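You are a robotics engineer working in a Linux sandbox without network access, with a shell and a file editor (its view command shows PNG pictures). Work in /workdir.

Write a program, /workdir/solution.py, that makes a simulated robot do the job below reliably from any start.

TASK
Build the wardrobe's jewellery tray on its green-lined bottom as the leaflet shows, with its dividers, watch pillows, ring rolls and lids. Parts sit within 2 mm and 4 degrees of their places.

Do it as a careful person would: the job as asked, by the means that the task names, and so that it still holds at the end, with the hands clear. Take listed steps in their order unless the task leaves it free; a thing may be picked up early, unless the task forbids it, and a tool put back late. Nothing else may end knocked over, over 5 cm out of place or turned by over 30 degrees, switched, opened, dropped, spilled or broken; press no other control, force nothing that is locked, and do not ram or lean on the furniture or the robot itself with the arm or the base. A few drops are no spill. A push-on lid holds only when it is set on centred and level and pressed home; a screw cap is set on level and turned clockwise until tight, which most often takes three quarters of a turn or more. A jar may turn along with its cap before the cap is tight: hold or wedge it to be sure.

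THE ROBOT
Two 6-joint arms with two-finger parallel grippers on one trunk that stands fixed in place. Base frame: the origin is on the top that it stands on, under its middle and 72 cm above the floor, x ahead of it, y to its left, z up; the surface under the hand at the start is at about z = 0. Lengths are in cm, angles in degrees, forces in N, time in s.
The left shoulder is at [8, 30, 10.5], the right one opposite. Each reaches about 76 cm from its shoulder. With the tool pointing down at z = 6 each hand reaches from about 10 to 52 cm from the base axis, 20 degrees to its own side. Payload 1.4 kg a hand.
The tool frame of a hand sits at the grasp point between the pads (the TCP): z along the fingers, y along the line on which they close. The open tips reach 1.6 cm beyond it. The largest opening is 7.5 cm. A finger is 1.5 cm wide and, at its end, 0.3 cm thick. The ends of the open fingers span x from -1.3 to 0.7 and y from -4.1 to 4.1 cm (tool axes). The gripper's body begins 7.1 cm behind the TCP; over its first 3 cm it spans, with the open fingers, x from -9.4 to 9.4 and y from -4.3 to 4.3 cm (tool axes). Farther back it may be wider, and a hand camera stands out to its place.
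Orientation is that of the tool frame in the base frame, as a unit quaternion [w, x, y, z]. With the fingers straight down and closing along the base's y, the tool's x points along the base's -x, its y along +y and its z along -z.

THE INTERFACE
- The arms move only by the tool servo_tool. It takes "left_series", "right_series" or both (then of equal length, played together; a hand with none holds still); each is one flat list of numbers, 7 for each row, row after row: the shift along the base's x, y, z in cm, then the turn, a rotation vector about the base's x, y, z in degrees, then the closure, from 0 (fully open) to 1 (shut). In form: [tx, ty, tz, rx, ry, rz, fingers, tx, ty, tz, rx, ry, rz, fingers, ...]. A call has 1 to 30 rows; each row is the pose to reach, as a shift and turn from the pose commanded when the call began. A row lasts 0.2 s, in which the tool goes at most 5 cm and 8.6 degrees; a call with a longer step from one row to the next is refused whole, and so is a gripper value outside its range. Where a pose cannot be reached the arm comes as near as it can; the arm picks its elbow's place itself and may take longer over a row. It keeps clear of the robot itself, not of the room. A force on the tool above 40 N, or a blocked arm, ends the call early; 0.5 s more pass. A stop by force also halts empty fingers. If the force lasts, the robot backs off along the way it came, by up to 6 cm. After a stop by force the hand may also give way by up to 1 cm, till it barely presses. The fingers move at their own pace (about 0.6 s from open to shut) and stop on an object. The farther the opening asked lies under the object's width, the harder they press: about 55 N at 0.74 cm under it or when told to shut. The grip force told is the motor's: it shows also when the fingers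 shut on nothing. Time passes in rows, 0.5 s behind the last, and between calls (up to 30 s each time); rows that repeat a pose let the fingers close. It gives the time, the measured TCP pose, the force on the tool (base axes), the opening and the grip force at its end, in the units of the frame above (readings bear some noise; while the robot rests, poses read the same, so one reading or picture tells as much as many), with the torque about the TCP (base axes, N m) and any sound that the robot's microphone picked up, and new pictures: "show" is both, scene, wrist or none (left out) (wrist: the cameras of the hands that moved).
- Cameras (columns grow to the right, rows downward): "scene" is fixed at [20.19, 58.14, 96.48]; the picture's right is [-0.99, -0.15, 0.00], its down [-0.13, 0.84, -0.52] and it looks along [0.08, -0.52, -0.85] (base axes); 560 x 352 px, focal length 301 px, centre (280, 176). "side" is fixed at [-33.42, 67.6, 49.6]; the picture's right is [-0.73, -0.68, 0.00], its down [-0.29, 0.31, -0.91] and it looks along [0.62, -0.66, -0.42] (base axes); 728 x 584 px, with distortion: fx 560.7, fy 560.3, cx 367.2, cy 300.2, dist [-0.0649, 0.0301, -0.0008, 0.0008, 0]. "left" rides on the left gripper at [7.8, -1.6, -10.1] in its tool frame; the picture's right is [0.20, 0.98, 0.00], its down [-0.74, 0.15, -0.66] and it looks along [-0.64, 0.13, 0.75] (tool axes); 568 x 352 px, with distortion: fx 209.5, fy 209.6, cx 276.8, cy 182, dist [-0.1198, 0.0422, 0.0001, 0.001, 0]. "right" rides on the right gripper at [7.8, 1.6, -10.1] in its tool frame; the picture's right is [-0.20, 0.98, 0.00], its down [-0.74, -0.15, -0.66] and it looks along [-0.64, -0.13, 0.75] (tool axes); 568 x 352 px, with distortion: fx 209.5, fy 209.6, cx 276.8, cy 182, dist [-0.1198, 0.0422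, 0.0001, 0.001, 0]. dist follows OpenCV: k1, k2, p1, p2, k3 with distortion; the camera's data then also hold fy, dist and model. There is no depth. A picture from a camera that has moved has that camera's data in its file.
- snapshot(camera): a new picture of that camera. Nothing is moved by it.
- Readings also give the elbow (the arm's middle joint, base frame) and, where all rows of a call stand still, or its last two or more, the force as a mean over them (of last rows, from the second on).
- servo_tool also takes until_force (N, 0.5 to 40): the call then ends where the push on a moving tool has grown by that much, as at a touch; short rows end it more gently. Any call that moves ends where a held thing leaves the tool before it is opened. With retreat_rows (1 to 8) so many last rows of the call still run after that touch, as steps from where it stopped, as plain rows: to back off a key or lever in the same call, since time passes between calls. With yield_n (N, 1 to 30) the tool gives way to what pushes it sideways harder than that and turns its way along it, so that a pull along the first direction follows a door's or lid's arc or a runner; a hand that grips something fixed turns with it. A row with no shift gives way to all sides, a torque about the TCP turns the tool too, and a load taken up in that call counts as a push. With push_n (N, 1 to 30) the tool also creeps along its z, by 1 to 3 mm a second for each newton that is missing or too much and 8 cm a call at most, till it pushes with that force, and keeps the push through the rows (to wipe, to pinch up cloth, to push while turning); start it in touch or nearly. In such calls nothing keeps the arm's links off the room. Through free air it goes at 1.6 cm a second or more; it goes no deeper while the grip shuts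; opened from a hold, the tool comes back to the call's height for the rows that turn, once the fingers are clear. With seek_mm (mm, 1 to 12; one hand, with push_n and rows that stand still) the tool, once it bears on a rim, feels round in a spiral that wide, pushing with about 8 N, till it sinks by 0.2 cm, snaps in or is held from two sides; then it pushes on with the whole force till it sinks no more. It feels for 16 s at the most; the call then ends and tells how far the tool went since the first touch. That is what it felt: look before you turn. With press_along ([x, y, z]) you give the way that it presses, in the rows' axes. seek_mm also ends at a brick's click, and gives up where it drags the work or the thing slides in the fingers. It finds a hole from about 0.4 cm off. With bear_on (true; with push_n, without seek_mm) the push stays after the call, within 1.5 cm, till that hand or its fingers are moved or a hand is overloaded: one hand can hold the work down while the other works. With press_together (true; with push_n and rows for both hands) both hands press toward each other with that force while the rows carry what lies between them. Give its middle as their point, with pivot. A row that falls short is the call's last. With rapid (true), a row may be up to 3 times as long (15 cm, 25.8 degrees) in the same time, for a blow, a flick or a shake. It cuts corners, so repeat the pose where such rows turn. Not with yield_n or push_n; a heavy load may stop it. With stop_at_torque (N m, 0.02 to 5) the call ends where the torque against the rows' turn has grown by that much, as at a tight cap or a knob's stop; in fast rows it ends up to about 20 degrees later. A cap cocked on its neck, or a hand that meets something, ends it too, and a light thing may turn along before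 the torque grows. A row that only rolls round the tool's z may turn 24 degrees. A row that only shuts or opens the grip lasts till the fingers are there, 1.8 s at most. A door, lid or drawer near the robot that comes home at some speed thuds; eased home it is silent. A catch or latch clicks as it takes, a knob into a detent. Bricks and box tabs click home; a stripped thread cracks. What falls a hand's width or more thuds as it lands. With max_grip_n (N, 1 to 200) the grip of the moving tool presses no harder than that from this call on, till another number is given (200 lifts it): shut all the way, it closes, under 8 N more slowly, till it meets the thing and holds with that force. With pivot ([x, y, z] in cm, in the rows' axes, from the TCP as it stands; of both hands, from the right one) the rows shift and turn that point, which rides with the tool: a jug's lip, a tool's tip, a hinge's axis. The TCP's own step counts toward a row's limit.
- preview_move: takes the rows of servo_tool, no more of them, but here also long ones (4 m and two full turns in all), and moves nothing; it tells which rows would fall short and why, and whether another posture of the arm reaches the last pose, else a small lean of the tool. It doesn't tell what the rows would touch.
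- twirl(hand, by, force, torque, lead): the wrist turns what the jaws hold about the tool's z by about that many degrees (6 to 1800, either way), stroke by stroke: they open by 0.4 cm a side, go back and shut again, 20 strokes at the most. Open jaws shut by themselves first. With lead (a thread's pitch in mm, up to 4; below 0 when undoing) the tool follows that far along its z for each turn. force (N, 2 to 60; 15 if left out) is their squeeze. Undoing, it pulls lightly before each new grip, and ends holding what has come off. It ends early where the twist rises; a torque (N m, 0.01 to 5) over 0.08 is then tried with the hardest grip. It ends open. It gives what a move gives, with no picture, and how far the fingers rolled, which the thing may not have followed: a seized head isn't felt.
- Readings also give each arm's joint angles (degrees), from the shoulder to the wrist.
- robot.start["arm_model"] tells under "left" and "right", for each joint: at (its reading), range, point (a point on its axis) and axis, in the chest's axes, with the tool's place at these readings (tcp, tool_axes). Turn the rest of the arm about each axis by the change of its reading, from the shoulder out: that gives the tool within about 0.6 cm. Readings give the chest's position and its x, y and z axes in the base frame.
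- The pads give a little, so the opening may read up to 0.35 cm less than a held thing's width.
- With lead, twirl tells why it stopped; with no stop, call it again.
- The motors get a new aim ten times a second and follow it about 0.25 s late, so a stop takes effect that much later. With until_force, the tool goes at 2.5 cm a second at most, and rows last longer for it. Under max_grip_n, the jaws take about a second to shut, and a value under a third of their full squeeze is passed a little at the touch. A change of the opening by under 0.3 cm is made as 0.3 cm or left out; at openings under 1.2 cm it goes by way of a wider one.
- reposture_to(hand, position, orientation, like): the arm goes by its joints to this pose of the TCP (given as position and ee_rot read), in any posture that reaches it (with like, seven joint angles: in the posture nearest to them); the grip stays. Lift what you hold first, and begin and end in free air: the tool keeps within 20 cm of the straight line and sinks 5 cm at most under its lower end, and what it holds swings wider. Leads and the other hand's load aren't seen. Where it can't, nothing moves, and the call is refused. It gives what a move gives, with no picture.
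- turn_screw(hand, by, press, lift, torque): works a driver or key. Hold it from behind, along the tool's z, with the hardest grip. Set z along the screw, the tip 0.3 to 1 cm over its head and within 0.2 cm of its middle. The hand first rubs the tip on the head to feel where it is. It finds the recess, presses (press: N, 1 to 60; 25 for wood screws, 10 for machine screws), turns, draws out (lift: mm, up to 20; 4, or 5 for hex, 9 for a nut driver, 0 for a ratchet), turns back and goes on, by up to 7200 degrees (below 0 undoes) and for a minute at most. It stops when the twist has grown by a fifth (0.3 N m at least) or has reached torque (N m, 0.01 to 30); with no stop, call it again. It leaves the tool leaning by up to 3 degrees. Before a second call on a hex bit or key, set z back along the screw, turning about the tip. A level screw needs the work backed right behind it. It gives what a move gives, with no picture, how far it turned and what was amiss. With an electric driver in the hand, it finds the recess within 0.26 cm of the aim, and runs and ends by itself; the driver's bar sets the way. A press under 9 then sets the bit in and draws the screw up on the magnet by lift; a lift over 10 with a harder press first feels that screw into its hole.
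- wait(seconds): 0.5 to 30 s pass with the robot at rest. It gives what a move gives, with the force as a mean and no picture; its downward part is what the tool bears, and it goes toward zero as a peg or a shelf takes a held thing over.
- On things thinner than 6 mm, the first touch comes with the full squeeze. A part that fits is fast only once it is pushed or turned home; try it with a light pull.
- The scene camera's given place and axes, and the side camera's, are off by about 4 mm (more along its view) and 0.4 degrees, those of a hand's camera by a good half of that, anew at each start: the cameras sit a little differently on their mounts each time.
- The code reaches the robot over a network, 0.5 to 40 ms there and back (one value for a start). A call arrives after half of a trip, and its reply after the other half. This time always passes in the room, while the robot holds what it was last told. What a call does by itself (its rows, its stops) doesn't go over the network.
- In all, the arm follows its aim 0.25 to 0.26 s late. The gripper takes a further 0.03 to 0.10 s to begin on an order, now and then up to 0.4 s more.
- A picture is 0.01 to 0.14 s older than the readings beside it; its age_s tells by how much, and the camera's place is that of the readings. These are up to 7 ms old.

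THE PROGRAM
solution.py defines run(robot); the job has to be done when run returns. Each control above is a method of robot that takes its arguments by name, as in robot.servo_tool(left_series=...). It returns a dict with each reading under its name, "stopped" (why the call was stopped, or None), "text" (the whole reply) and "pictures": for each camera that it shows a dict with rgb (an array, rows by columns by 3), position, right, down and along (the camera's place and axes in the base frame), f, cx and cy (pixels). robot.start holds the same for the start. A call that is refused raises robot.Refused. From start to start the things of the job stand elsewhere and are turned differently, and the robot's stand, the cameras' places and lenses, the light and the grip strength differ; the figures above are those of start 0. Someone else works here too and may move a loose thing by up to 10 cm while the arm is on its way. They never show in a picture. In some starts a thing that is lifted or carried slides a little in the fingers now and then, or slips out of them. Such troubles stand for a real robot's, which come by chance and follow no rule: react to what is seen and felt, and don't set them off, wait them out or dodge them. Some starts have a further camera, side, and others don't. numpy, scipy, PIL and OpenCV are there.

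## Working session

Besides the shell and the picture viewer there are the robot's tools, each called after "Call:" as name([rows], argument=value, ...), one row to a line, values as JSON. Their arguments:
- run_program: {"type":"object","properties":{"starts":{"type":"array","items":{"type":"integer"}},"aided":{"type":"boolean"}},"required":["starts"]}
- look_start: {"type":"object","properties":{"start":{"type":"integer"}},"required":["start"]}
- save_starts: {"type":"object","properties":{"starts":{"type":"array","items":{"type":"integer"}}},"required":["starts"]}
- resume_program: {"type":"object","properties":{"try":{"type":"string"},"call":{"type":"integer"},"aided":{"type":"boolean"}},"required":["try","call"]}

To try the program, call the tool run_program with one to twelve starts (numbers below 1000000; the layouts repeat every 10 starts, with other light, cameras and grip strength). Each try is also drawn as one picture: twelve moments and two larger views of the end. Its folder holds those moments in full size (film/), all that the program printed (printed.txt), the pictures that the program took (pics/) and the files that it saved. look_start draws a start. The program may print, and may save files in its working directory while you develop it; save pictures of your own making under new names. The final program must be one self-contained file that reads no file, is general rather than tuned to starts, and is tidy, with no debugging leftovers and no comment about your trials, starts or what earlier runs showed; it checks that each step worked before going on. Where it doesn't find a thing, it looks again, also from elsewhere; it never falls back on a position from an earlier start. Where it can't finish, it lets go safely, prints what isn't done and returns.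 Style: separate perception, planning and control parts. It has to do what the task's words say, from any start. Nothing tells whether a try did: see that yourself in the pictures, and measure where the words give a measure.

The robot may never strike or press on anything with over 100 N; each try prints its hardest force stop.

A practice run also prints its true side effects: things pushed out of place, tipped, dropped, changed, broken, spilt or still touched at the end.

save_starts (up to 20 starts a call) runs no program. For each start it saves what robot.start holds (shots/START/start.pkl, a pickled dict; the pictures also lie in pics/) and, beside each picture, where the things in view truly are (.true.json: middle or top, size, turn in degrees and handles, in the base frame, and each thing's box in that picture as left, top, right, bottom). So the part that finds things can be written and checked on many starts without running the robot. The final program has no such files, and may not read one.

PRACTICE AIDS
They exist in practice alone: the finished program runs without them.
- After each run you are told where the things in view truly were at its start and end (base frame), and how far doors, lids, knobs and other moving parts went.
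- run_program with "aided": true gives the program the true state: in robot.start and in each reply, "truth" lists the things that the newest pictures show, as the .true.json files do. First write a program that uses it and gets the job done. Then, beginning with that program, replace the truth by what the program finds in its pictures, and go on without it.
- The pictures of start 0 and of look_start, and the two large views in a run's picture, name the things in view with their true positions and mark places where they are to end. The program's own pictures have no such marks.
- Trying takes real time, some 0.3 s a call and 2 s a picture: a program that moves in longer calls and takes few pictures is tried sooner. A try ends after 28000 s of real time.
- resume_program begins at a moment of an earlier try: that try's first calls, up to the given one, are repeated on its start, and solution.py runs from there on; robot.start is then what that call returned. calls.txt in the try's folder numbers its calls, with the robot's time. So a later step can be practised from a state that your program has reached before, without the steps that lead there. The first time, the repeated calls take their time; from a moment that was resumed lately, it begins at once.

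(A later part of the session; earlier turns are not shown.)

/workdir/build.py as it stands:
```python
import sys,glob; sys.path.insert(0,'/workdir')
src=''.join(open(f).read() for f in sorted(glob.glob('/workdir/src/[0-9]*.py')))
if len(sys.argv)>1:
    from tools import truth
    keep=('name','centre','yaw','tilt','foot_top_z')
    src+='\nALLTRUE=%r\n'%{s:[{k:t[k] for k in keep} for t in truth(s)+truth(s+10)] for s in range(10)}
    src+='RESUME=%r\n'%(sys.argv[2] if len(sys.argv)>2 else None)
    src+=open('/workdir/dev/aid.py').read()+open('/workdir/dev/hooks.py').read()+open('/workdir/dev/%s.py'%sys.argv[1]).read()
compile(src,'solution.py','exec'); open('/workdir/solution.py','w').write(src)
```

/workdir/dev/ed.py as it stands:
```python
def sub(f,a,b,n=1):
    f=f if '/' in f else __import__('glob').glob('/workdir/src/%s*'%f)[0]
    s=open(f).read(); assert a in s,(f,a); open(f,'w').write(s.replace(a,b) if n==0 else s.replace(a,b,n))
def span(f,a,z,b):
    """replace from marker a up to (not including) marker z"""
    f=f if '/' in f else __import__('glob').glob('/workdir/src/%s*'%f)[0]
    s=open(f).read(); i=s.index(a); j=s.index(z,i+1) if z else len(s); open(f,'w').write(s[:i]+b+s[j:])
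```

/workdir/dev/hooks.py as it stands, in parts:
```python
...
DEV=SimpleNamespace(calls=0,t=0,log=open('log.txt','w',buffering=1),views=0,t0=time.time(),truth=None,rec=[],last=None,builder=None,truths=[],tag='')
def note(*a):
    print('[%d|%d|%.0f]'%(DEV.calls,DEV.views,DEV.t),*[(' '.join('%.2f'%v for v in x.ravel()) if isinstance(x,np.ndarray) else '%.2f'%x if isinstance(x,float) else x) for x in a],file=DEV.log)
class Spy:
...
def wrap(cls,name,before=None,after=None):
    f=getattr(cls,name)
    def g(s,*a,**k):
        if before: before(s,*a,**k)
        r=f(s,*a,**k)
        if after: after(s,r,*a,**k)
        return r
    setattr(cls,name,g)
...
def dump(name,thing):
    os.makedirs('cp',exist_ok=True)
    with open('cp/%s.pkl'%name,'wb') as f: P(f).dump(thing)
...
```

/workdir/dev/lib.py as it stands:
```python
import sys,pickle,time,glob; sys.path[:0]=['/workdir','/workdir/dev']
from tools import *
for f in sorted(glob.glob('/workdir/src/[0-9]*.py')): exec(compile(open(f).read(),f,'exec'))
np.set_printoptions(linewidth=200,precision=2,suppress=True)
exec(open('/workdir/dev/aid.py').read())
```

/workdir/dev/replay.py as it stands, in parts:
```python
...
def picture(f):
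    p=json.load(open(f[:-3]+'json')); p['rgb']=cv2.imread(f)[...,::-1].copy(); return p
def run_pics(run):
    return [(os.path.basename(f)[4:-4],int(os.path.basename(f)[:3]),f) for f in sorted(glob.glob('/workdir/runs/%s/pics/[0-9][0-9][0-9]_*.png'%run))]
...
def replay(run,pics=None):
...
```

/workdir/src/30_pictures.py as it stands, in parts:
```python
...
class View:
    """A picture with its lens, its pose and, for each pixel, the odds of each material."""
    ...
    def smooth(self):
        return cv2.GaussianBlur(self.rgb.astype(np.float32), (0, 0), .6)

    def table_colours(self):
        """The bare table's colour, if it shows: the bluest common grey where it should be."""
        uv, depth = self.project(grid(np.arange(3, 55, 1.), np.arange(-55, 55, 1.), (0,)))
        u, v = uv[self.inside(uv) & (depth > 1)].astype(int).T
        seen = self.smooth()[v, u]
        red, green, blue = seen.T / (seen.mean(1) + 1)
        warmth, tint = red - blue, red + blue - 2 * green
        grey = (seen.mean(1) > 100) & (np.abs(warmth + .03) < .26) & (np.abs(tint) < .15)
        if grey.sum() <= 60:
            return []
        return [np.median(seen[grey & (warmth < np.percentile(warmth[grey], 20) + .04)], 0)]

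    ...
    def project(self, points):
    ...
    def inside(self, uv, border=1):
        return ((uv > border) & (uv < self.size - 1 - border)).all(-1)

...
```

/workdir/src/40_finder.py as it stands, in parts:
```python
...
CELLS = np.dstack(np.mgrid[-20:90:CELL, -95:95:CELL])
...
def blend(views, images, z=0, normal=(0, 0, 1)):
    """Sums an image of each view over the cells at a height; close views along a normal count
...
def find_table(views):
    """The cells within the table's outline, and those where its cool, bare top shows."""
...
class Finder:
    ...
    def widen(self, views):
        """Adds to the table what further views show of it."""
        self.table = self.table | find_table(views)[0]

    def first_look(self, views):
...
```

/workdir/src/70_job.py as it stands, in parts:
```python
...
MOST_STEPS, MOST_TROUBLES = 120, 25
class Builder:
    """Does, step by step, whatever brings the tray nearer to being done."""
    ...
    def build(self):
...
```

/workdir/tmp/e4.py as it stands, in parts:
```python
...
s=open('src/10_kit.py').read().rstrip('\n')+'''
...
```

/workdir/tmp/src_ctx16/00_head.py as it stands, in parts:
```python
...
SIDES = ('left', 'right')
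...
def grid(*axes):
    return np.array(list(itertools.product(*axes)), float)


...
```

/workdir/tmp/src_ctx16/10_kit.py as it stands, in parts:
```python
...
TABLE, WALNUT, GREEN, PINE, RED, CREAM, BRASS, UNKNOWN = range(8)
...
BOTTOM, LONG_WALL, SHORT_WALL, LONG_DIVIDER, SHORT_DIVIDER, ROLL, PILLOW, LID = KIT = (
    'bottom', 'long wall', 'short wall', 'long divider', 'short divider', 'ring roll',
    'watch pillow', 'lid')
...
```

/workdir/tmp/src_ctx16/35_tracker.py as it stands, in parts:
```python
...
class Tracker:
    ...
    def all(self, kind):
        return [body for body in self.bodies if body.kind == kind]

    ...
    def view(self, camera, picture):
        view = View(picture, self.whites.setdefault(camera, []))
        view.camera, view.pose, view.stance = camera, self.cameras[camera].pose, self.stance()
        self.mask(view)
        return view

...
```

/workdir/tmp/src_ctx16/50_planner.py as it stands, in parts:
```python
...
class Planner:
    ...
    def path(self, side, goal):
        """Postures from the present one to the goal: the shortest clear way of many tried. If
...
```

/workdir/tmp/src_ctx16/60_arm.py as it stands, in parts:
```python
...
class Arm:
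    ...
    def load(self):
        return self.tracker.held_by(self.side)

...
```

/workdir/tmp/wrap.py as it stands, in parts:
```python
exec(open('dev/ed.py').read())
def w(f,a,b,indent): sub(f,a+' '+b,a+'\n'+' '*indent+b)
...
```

```bash
cd /workdir; python - <<'E'
exec(open('dev/ed.py').read())
sub('30',"(np.abs(warmth + .03) < .26) & (np.abs(tint) < .15)","(np.abs(warmth + .05) < .29) & (np.abs(tint) < .17)")
E
cat > dev/t83.py <<'E'
exec(open('/workdir/dev/replay.py').read())
View.balance=lambda s:None
def old(v):
    uv, depth = v.project(grid(np.arange(3, 55, 1.), np.arange(-55, 55, 1.), (0,)))
    u, w = uv[v.inside(uv) & (depth > 1)].astype(int).T
    seen = v.smooth()[w, u]; hue = seen / (seen.mean(1, keepdims=True) + 1)
    grey = (seen.mean(1) > 100) & (np.abs(hue - 1) < .11).all(1)
    if grey.sum() > 60:
        warmth = hue[grey, 0] - hue[grey, 2]
        return np.median(seen[grey][warmth < np.percentile(warmth, 20) + .04], 0)
    return np.full(3,np.nan)
runs=[os.path.basename(r) for r in sorted(glob.glob('/workdir/runs/0*')) if int(os.path.basename(r)[:3]) in (36,37,41,42,51,52,53)]
out={}
for run in runs[int(sys.argv[1])::2]:
    for c,n,f in run_pics(run):
        w=[]; v=View(picture(f),w); out.setdefault((run,c),[]).append((n,*old(v),*(w[0] if w else [np.nan]*3)))
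pickle.dump(out,open('tmp/t83_%s.pkl'%sys.argv[1],'wb'))
E
export OMP_NUM_THREADS=1 OPENBLAS_NUM_THREADS=1; (python dev/t83.py 0 & python dev/t83.py 1; wait)
cat > dev/t84.py <<'E'
import pickle,numpy as np,warnings; warnings.simplefilter('ignore')
out={**pickle.load(open('tmp/t83_0.pkl','rb')),**pickle.load(open('tmp/t83_1.pkl','rb'))}
tot=np.zeros(5,int)
for (run,c),r in sorted(out.items()):
    r=np.array(r); res=[]
    hue=lambda w:np.c_[w[:,0]-w[:,2],w[:,0]+w[:,2]-2*w[:,1]]/w.mean(1,keepdims=True)
    ref=np.nanmedian(hue(r[:,4:7]),0)
    for w in (r[:,1:4],r[:,4:7]): res+=[np.isnan(w[:,0]),np.abs(hue(w)-ref).max(1)>.05]
    tot+=[len(r),*[a.sum() for a in res]]
    worse=res[3]&~res[1]
    if worse.any() or res[3].sum()>3: print(run,c,len(r),'ref',ref.round(2),'old none/off',res[0].sum(),res[1].sum(),'new',res[2].sum(),res[3].sum(),[(int(x[0]),np.nan_to_num(x[1:4].mean()).round().item(),x[4:7].astype(int).tolist()) for x in r[res[3]][:3]])
print('pictures, old none, old off, new none, new off',tot)
E
python dev/t84.py
```

```text
037_start145 left 167 ref [-0.12  0.01] old none/off 7 5 new 7 5 [(74, 123.0, [120, 119, 129]), (109, 127.0, [123, 123, 133]), (111, 123.0, [119, 120, 128])]
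042_start164 left 187 ref [-0.15  0.02] old none/off 0 4 new 0 5 [(175, 237.0, [227, 237, 246]), (178, 246.0, [236, 251, 254]), (338, 248.0, [236, 252, 254])]
051_start174 left 187 ref [-0.05 -0.1 ] old none/off 0 6 new 0 7 [(176, 252.0, [247, 254, 249]), (188, 252.0, [248, 254, 252]), (194, 254.0, [254, 254, 253])]
053_start192 left 140 ref [-0.11 -0.02] old none/off 4 0 new 4 1 [(504, 196.0, [193, 202, 204])]
pictures, old none, old off, new none, new off [14454   156   256   128    19]
```

```bash
cd /workdir; cat > dev/t85.py <<'E'
exec(open('/workdir/dev/replay.py').read())
runs=[os.path.basename(r) for r in sorted(glob.glob('/workdir/runs/0*')) if int(os.path.basename(r)[:3]) in (28,31,32,33,36,37,41,42,51,52,53)]
out={}
for run in runs[int(sys.argv[1])::2]:
    tr,views=replay(run)
    if len(views)<8: continue
    out[run]=[]
    for vs in (views[:sum(v.n==0 or v.camera not in SIDES for v in views)],views):
        images = [np.dstack([view.materials[..., TABLE] * (view.warmth < .06), 1 - view.materials[..., UNKNOWN]]) for view in vs]
        cool, seen = cv2.split(blend(vs, images))
        bare = ndimage.binary_opening(cool > .6 * seen + .1, iterations=3)
        bare = ndimage.binary_propagation(bare & (np.abs(CELLS - (25, 0)) < (30, 45)).all(2), mask=bare)
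        out[run].append(bare)
pickle.dump(out,open('tmp/t85_%s.pkl'%sys.argv[1],'wb'))
E
export OMP_NUM_THREADS=1 OPENBLAS_NUM_THREADS=1; (python dev/t85.py 0 & python dev/t85.py 1; wait)
cat > dev/t86.py <<'E'
import pickle,numpy as np,cv2
out={**pickle.load(open('tmp/t85_0.pkl','rb')),**pickle.load(open('tmp/t85_1.pkl','rb'))}
xs,ys=np.arange(-20,90,.5),np.arange(-95,95,.5)
im=np.full((1100,1300,3),255,np.uint8)
for run,(b0,b) in out.items():
    k=int(run[-1])
    for c,ax,x0 in (((b&(xs<50)[:,None]).sum(0),ys,0),(b.sum(1),xs,800)):
        c=c/c.max(); pts=np.c_[x0+(ax-ax[0])*4,k*110+105-c*100].astype(np.int32); cv2.polylines(im,[pts],False,(200,80,0),1)
for k in range(10):
    for f,col in ((.4,(0,0,255)),(.25,(0,160,0)),(0,(0,0,0))): cv2.line(im,(0,int(k*110+105-f*100)),(1300,int(k*110+105-f*100)),col,1)
cv2.imwrite('tmp/a.png',im)
E
python dev/t86.py
```

```text
(no output)
```

View /workdir/tmp/a.png

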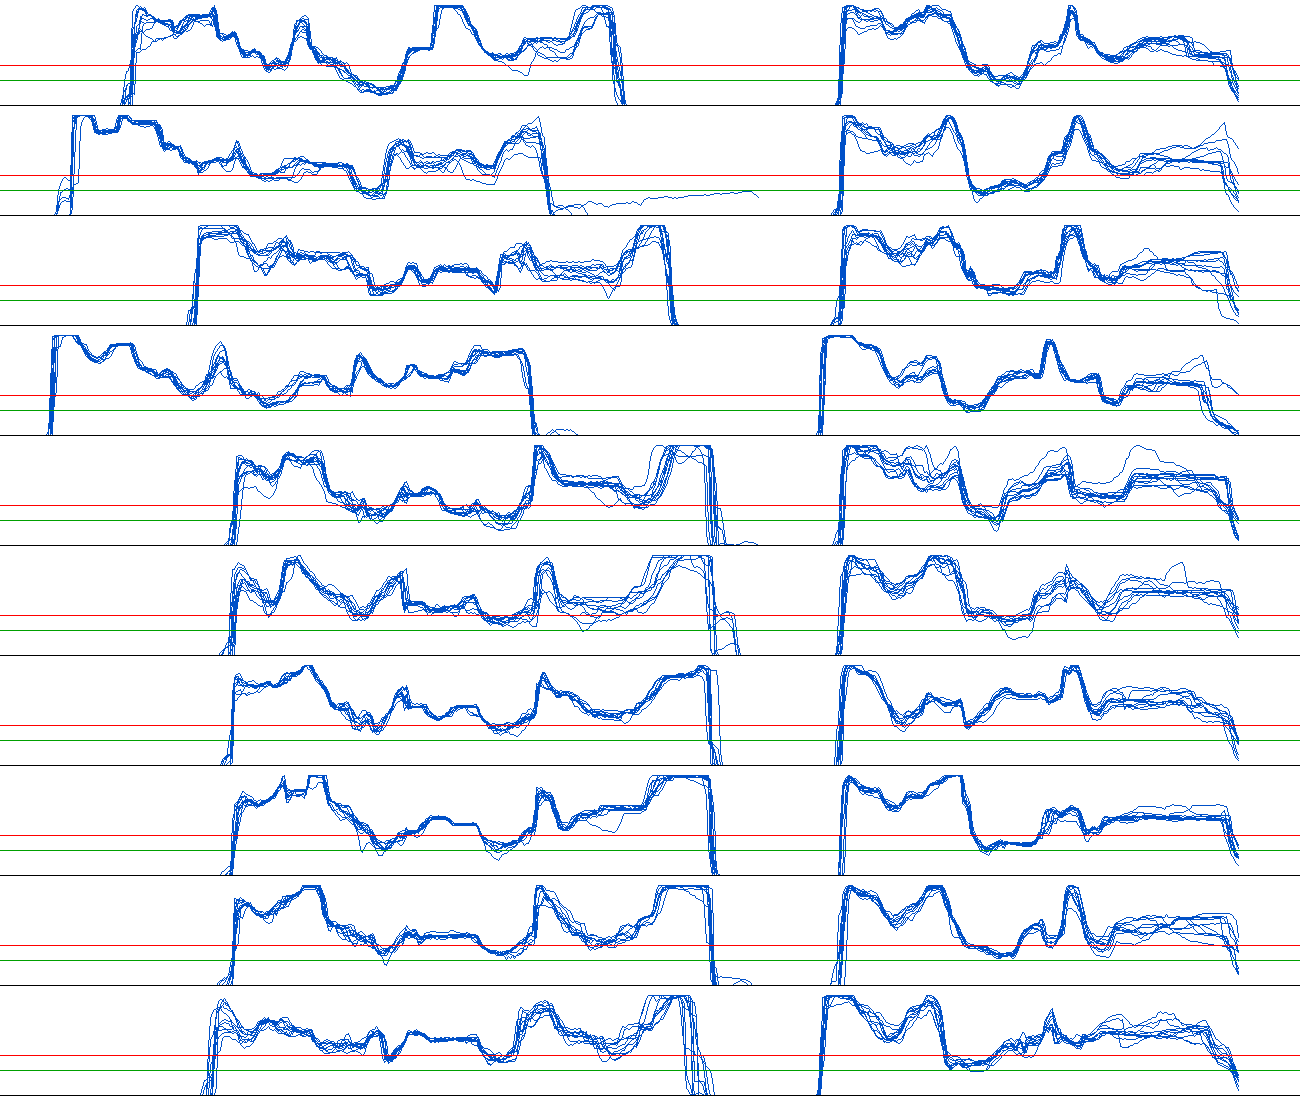

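```bash
cd /workdir; python - <<'E'
exec(open('dev/ed.py').read())
sub('40',"        self.table = self.table | find_table(views)[0]\n","        table, bare = find_table(views)\n        self.bare_table = np.where(self.table, self.bare_table, bare)\n        self.table = self.table | table\n")
E
cat dev/run_few.py dev/run_full.py; cat > dev/run_cut.py <<'E'
VERBOSE=False
def cut(s,r,views): s.table=s.table&(CELLS[...,1]<42); s.bare_table=s.bare_table&s.table
wrap(Finder,'glance',after=cut)
wrap(Finder,'widen',after=lambda s,r,v:note('WIDEN',CELLS[s.table].min(0),CELLS[s.table].max(0)))
def run(robot):
    DEV.robot=robot=Spy(robot); b=DEV.builder=Builder(robot)
    jobs=b.jobs; b.jobs=lambda:[j for j in jobs() if j[0]==LONG_WALL]
    globals()['MOST_TROUBLES']=4
    b.build(); print('undone',[k for k,_ in b.jobs()])
E
python build.py run_cut
```

```text
VERBOSE=True; MOST_TROUBLES=6; MOST_STEPS=3
def run(robot):
    DEV.robot=robot=Spy(robot)
    try:
        if RESUME: b=restore(RESUME); b.troubles=0
        else: b=Builder(robot)
        b.build(); b.clear_away()
        undone=[k for k,_ in b.jobs()]; print('undone',undone,'troubles',b.troubles); note('UNDONE',*undone)
    except Exception: note('CRASH',traceback.format_exc()[-1200:]); print('CRASH')
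    note('END %.0fs'%(time.time()-DEV.t0))
VERBOSE=True; MOST_TROUBLES=10; MOST_STEPS=70
def run(robot):
    DEV.robot=robot=Spy(robot)
    try:
        if RESUME: b=restore(RESUME); b.troubles=0
        else: b=Builder(robot)
        b.build(); b.clear_away()
        undone=[k for k,_ in b.jobs()]; print('undone',undone,'troubles',b.troubles); note('UNDONE',*undone)
    except Exception: note('CRASH',traceback.format_exc()[-1200:]); print('CRASH')
    note('END %.0fs'%(time.time()-DEV.t0))
```

Call:
run_program(starts=[194], aided=true)

```text
start 194: the program ran to its end; ended at 124 s after 38 calls; force stops 0; side effects: none; picture: runs/055_start194/film.png
truly, at the start (base frame, cm): lined tray bottom middle [48.2, 24.6, 1.2], turned -169.0 degrees; long tray wall middle [14.0, 55.0, 3.2], turned -85.0 degrees; short tray wall middle [30.7, 2.2, 3.2], turned 176.0 degrees; long divider middle [23.0, 55.7, 2.7], turned -85.0 degrees; short divider middle [30.0, -6.7, 2.7], turned -4.0 degrees; watch pillow middle [37.9, 64.1, 1.9], turned 127.0 degrees; ring roll middle [28.4, -19.5, 1.6], turned 148.0 degrees; cell lid middle [14.1, 1.4, 1.3], turned 105.0 degrees; long tray wall middle [18.5, 55.3, 3.2], turned 95.0 degrees; short tray wall middle [30.3, -2.2, 3.2], turned -4.0 degrees; long divider middle [27.5, 56.1, 2.7], turned -85.0 degrees; short divider middle [29.7, -11.2, 2.7], turned -4.0 degrees; watch pillow middle [15.2, 19.8, 1.9], turned 97.0 degrees; ring roll middle [31.5, -27.4, 1.6], turned 20.0 degrees; cell lid middle [42.8, -10.1, 1.3], turned -93.0 degrees; leaflet middle [59.9, -10.0, 11.8], turned -90.0 degrees
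truly, at the end (base frame, cm): lined tray bottom middle [48.2, 24.6, 1.2], turned -169.0 degrees; long tray wall middle [14.0, 55.0, 3.2], turned -85.0 degrees; short tray wall middle [30.7, 2.2, 3.2], turned 176.0 degrees; long divider middle [23.0, 55.7, 2.7], turned -85.0 degrees; short divider middle [30.0, -6.7, 2.7], turned -4.0 degrees; watch pillow middle [37.9, 64.1, 1.9], turned 127.0 degrees; ring roll middle [28.4, -19.5, 1.6], turned 148.0 degrees; cell lid middle [14.1, 1.4, 1.3], turned 105.0 degrees; long tray wall middle [18.5, 55.3, 3.2], turned 95.0 degrees; short tray wall middle [30.3, -2.2, 3.2], turned -4.0 degrees; long divider middle [27.5, 56.1, 2.7], turned -85.0 degrees; short divider middle [29.7, -11.2, 2.7], turned -4.0 degrees; watch pillow middle [15.2, 19.8, 1.9], turned 97.0 degrees; ring roll middle [31.5, -27.4, 1.6], turned 20.0 degrees; cell lid middle [42.8, -10.1, 1.3], turned -93.0 degrees; long board holder middle [20.7, 55.5, 1.1], turned -85.0 degrees
Trouble: Can't get local object 'run.<locals>.<lambda>'.
Trouble: Can't get local object 'run.<locals>.<lambda>'.
Trouble: Can't get local object 'run.<locals>.<lambda>'.
Trouble: Can't get local object 'run.<locals>.<lambda>'.
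Trouble: Can't get local object 'run.<locals>.<lambda>'.
undone ['long wall', 'long wall']
```

```bash
cd /workdir; cat > dev/run_cut.py <<'E'
VERBOSE=False; MOST_TROUBLES=4; MOST_STEPS=6
def cut(s,r,views): s.table=s.table&(CELLS[...,1]<42); s.bare_table=s.bare_table&s.table
wrap(Finder,'glance',after=cut)
wrap(Finder,'widen',after=lambda s,r,v:note('WIDEN',CELLS[s.table].min(0),CELLS[s.table].max(0)))
def run(robot):
    DEV.robot=robot=Spy(robot); b=DEV.builder=Builder(robot)
    b.build(); print('undone',[k for k,_ in b.jobs()])
E
python build.py run_cut
```

```text
(no output)
```

Call:
run_program(starts=[194], aided=true)

```text
start 194: the program ran to its end; ended at 438 s after 147 calls; force stops 0; side effects: jewel wall2 is still touched; picture: runs/056_start194/film.png
truly, at the start (base frame, cm): lined tray bottom middle [48.2, 24.6, 1.2], turned -169.0 degrees; long tray wall middle [14.0, 55.0, 3.2], turned -85.0 degrees; short tray wall middle [30.7, 2.2, 3.2], turned 176.0 degrees; long divider middle [23.0, 55.7, 2.7], turned -85.0 degrees; short divider middle [30.0, -6.7, 2.7], turned -4.0 degrees; watch pillow middle [37.9, 64.1, 1.9], turned 127.0 degrees; ring roll middle [28.4, -19.5, 1.6], turned 148.0 degrees; cell lid middle [14.1, 1.4, 1.3], turned 105.0 degrees; long tray wall middle [18.5, 55.3, 3.2], turned 95.0 degrees; short tray wall middle [30.3, -2.2, 3.2], turned -4.0 degrees; long divider middle [27.5, 56.1, 2.7], turned -85.0 degrees; short divider middle [29.7, -11.2, 2.7], turned -4.0 degrees; watch pillow middle [15.2, 19.8, 1.9], turned 97.0 degrees; ring roll middle [31.5, -27.4, 1.6], turned 20.0 degrees; cell lid middle [42.8, -10.1, 1.3], turned -93.0 degrees; leaflet middle [59.9, -10.0, 11.8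], turned -90.0 degrees
truly, at the end (base frame, cm): lined tray bottom middle [48.2, 24.6, 1.2], turned -169.0 degrees; long tray wall middle [46.6, 33.3, 3.4], turned -169.0 degrees; short tray wall middle [30.7, 2.2, 3.2], turned 176.0 degrees; long divider middle [22.9, 55.7, 2.7], turned -85.0 degrees; short divider middle [30.0, -6.7, 2.7], turned -4.0 degrees; watch pillow middle [37.9, 64.1, 1.9], turned 127.0 degrees; ring roll middle [28.4, -19.5, 1.6], turned 148.0 degrees; cell lid middle [14.1, 1.4, 1.3], turned 105.0 degrees; long tray wall middle [18.4, 55.0, 9.5], turned 95.0 degrees; short tray wall middle [30.3, -2.2, 3.2], turned -4.0 degrees; long divider middle [27.4, 56.1, 2.7], turned -85.0 degrees; short divider middle [29.7, -11.2, 2.7], turned -4.0 degrees; watch pillow middle [15.2, 19.8, 1.9], turned 97.0 degrees; ring roll middle [31.5, -27.4, 1.6], turned 20.0 degrees; cell lid middle [42.8, -10.1, 1.3], turned -93.0 degrees; long board holder middle [20.6, 55.5, 1.1], turned -85.0 degrees
Trouble: a long wall is missing.
Trouble: a long wall is missing.
Trouble: the fingers missed the long wall.
undone ['long wall', 'short wall', 'short wall', 'long divider', 'long divider', 'short divider', 'short divider', 'ring roll', 'ring roll', 'watch pillow', 'watch pillow', 'lid', 'lid']
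```

```bash
cd /workdir; grep -v "lead" runs/056_start194/log.txt | cut -c1-260 | head -90
```

```text
[19|12|43]   sift 12
[19|12|43]     evidence swa 0.00 -3.33 -3.34 0.00 TURNED
[19|12|43]     evidence swa 0.00 -2.94 -2.94 0.01 
[19|12|43]     evidence sdi 0.00 -0.00 -1.27 -1.27 
[19|12|43]     evidence sdi 0.00 0.00 -0.59 -0.59 
[38|18|124]   sift 14
[38|18|124] FOUND LOST:lwa(0,0,2.2) LOST:lwa(0,0,2.2) swa(31,2,3.1) swa(30,-2,3.1) LOST:ldi(0,0,1.8) LOST:ldi(0,0,1.8) sdi(30,-11,2.7) sdi(30,-7,2.7) rro(32,-27,1.7) rro(28,-19,1.6) wpi(15,20,1.9) LOST:wpi(0,0,1.9) lli(43,-10,1.3) lli(14,2,1.4) bbo(48,25,1.1) 
[38|18|124] CHECKPOINT 167s
[38|18|124] TROUBLE a long wall is missing
[38|18|124] CHECKPOINT 167s
[38|18|124] RECOVER
[54|23|182]   sift 5
[54|23|182]   sift 5
[69|29|228]   sift 11
[69|29|228]   sift 11
[69|29|228] WIDEN -8.00 -35.50 86.00 81.50
[69|29|228] FOUND LOST:lwa(0,0,2.2) LOST:lwa(0,0,2.2) swa(31,2,3.1) swa(30,-2,3.2) LOST:ldi(0,0,1.8) LOST:ldi(0,0,1.8) sdi(30,-11,2.7) sdi(30,-7,2.7) rro(32,-27,1.7) rro(28,-19,1.6) wpi(15,20,1.8) LOST:wpi(0,0,1.9) lli(43,-10,1.4) lli(14,2,1.4) bbo(48,25,1.1) 
[69|29|228] CHECKPOINT 285s
[69|29|228] TROUBLE a long wall is missing
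[69|29|228] CHECKPOINT 285s
[69|29|228] RECOVER
[84|34|289]   sift 5
[84|34|289]   sift 5
[84|34|289]   sift 5
[84|34|289]     evidence lwa 0.00 -1.01 -1.77 -0.75 
[84|34|289]     evidence lwa 0.00 0.09 0.09 0.05 
[84|34|289]     evidence ldi 0.00 0.00 0.50 0.50 
[84|34|289]     evidence ldi 0.00 0.00 0.20 0.20 
[84|34|289] FOUND lwa(14,55,3.2) lwa(20,56,4.5) swa(31,2,3.1) swa(31,-2,3.1) ldi(24,57,2.7) ldi(29,57,2.7) sdi(30,-11,2.7) sdi(30,-7,2.7) rro(32,-27,1.7) rro(29,-19,1.6) wpi(15,20,1.8) wpi(38,65,1.9) lli(43,-10,1.4) lli(14,2,1.4) bbo(48,25,1.1) lho(22,57,1.0) 
[84|34|289] CHECKPOINT 344s
[84|34|289] TAKE long wall left 14.48 55.31 3.15 fit tilt 0 at 6.40 0.00 4.00
[86|35|308]   view left lwa  149/0.93,17/0.74 moved 0.16 0.4 T(-0.4 -0.5 0.0 tilt 0) | lwa0.0 wpi0.5 lho0.5
[86|35|308]     evidence lwa 0.00 -4.61 -8.01 -3.40 
[88|36|312]   view left lwa  144/0.82,17/0.82 moved 0.01 0.1 T(-0.4 -0.5 0.0 tilt 0) | lwa0.0 lho0.4
[88|36|312]     evidence lwa 0.00 -7.65 -12.46 -4.81 
[90|37|316]   view left lwa  141/0.77,25/0.88 moved 0.03 0.1 T(-0.4 -0.5 0.0 tilt 0) | lwa0.0 lho0.4
[90|37|316]     evidence lwa 0.00 -8.68 -13.83 -5.15 
[91|37|318]   gripped 1.15
[93|38|321]   view left lwa H 77/0.86,21/0.90 moved 0.01 0.1 T(-0.4 -0.5 -0.1 tilt 1) | lwa0.4 lho0.5
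[93|38|321] CHECKPOINT 365s
[95|39|327]   view left lwa H 57/0.83,16/0.87 moved 0.01 0.0 T(-0.4 -0.3 0.0 tilt 1) |
[97|40|330]   view left lwa H 52/0.81,13/0.94 moved 0.01 0.0 T(-0.4 -0.3 0.0 tilt 1) | lho0.6
[99|41|333]   view left lwa H 55/0.81,16/0.93 moved 0.00 0.0 T(-0.3 -0.3 0.1 tilt 1) | wpi0.5 lho0.6
[103|42|345]   view left lwa H 67/0.85,13/0.84 moved 0.00 0.0 T(-0.4 -0.3 0.1 tilt 2) |
[103|42|345]   start_near_end 0 0.74 -0.07 ok
[106|43|357]   view left lwa H 67/0.88,12/0.93 moved 0.01 0.0 T(-0.4 -0.3 0.1 tilt 1) |
[106|43|357]   start_far_end 0 1.02 0.98 ok
[108|44|362]   view left lwa H 66/0.88,12/0.94 moved 0.00 0.0 T(-0.4 -0.3 0.1 tilt 1) |
[108|44|362]   push_home 0 1.03 1.00 ok
[108|44|362]   RELEASE long wall 0.01 -0.06 -0.11 0.14 -0.11 -0.11
[113|45|372]   view left lwa  203/0.96,7/0.91 moved 0.02 0.1 T(-0.4 -0.3 -0.0 tilt 1) | lho0.5
[113|45|372] PLACED lwa 0.00 ok;
[113|45|372] CHECKPOINT 439s
[113|45|372] TAKE long wall left 19.28 55.64 4.22 stand tilt 23 at 0.00 0.00 4.00
[115|46|376]   view left lwa  186/0.43,13/0.34 188/0.43,13/0.43 moved 0.51 3.4 T(-0.4 -0.1 -1.0 tilt 0) | lho0.4
[115|46|376]     evidence lwa 0.00 -2.44 -5.52 -3.03 
[117|47|381]   view left lwa  175/0.43,6/0.36 176/0.44,6/0.36 moved 0.15 0.3 T(-0.3 0.0 -0.9 tilt 0) | lho0.5
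[117|47|381]     evidence lwa 0.00 -4.67 -8.27 -3.54 
[119|48|384]   view left lwa  158/0.47,9/0.28 162/0.46,9/0.38 moved 0.09 0.2 T(-0.2 0.0 -1.0 tilt 0) | lho0.5
[119|48|384]     evidence lwa 0.00 -6.68 -11.01 -4.28 
[121|49|388]   view left lwa  137/0.47,9/0.24 139/0.48,9/0.49 moved 0.12 0.2 T(-0.3 0.1 -0.9 tilt 0) | lho0.4
[121|49|388]     evidence lwa 0.00 -9.55 -14.16 -4.56 
[123|50|391]   view left lwa  141/0.39,9/0.29 144/0.39,9/0.24 moved 0.12 0.2 T(-0.3 -0.0 -0.9 tilt 0) | lho0.4
[123|50|391]     evidence lwa 0.00 -12.25 -17.07 -4.76 
[124|50|394] TROUBLE the fingers missed the long wall
[124|50|394] CHECKPOINT 461s
[124|50|394] RECOVER
[138|55|417]   sift 5
[138|55|417]   sift 5
[138|55|417]     evidence lwa 0.00 -17.99 -24.67 -6.67 TURNED
[138|55|417] FOUND lwa(19,56,3.1) swa(31,3,3.1) swa(31,-2,3.2) ldi(23,56,2.7) ldi(28,56,2.7) sdi(30,-11,2.7) sdi(30,-6,2.7) rro(32,-27,1.6) rro(29,-19,1.6) wpi(16,20,1.8) wpi(38,65,1.9) lli(43,-10,1.4) lli(14,2,1.4) bbo(49,25,1.1) lho(21,56,1.0) sho(30,-4,1.1)
[138|55|417] CHECKPOINT 487s
[138|55|417] TAKE long wall left 18.88 55.75 3.08 fit tilt 0 at -8.50 0.00 4.00
[140|56|425]   view left lwa  100/0.85,17/0.89 moved 0.05 0.2 T(-0.5 -0.5 0.1 tilt 0) |
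[140|56|425]     evidence lwa 0.00 -21.70 -30.38 -8.67 
[142|57|429]   view left lwa  133/0.76,21/0.85 moved 0.03 0.1 T(-0.5 -0.5 0.1 tilt 0) | wpi0.5
[142|57|429]     evidence lwa 0.00 -24.35 -33.80 -9.44 
[144|58|433]   view left lwa  128/0.81,24/0.88 moved 0.02 0.1 T(-0.5 -0.4 0.1 tilt 0) | ldi0.6 wpi0.4
[144|58|433]     evidence lwa 0.00 -26.84 -35.13 -8.28 
[145|58|435]   gripped 1.15
[147|59|438]   view left lwa H 60/0.92,18/0.90 moved 0.04 0.1 T(-0.5 -0.4 0.1 tilt 1) |
```

```bash
cd /workdir; python build.py; diff tmp/solution_052.py solution.py; awk 'length>100' solution.py | wc -l; python -c "import solution; print('ok')"; grep -cE "pickle|truth|DEV\b" solution.py; cp solution.py tmp/solution_057.py
```

```text
525,529c525,527
<         smooth = cv2.GaussianBlur(self.rgb.astype(np.float32), (0, 0), .6)
<         red, green, blue = cv2.split(smooth / self.table_colour(smooth, whites))
<         light, warmth = (red + green + blue) / 3, red - blue
<         self.light, self.warmth = light.astype(np.float16), warmth.astype(np.float16)
<         self.materials = material_odds(light, warmth, red + blue - 2 * green)
---
>         whites += self.table_colours()
>         self.whites, self.own_white = whites, max(0, len(whites) - 1)
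>         self.balance()
531,533c529,533
<     def table_colour(self, image, whites):
<         """The bare table's colour: the bluest common grey where the table should be. Its hue
<         is pooled with that in the camera's earlier pictures, to which it is added."""
---
>     def smooth(self):
>         return cv2.GaussianBlur(self.rgb.astype(np.float32), (0, 0), .6)
> 
>     def table_colours(self):
>         """The bare table's colour, if it shows: the bluest common grey where it should be."""
536,543c536,552
<         seen = image[v, u]
<         hue = seen / (seen.mean(1, keepdims=True) + 1)
<         grey = (seen.mean(1) > 100) & (np.abs(hue - 1) < .11).all(1)
<         if grey.sum() > 60:
<             warmth = hue[grey, 0] - hue[grey, 2]
<             whites.append(np.median(seen[grey][warmth < np.percentile(warmth, 20) + .04], 0))
<         known = np.array(whites or [(180, 180, 180)], np.float32)
<         return np.median(known / known.mean(1, keepdims=True), 0) * known[-1].mean()
---
>         seen = self.smooth()[v, u]
>         red, green, blue = seen.T / (seen.mean(1) + 1)
>         warmth, tint = red - blue, red + blue - 2 * green
>         grey = (seen.mean(1) > 100) & (np.abs(warmth + .05) < .29) & (np.abs(tint) < .17)
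>         if grey.sum() <= 60:
>             return []
>         return [np.median(seen[grey & (warmth < np.percentile(warmth[grey], 20) + .04)], 0)]
> 
>     def balance(self):
>         """Reckons the colours as shares of the table's, whose hue is pooled over the camera's
>         pictures so far."""
>         known = np.array(self.whites or [(180, 180, 180)], np.float32)
>         white = np.median(known / known.mean(1, keepdims=True), 0) * known[self.own_white].mean()
>         red, green, blue = cv2.split(self.smooth() / white)
>         light, warmth = (red + green + blue) / 3, red - blue
>         self.light, self.warmth = light.astype(np.float16), warmth.astype(np.float16)
>         self.materials = material_odds(light, warmth, red + blue - 2 * green)
1524a1534,1539
>     def widen(self, views):
>         """Adds to the table what further views show of it."""
>         table, bare = find_table(views)
>         self.bare_table = np.where(self.table, self.bare_table, bare)
>         self.table = self.table | table
> 
2573a2589,2590
>         for view in views:
>             view.balance()
2591c2608,2609
<                 break
---
>                 return
>         self.finder.widen(views)
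2901c2919
<     undone = [kind for kind, _ in builder.jobs()]
---
>     undone = [kind for kind, _ in builder.jobs()] + [body.kind for body in builder.unpressed()]
0
ok
0
```

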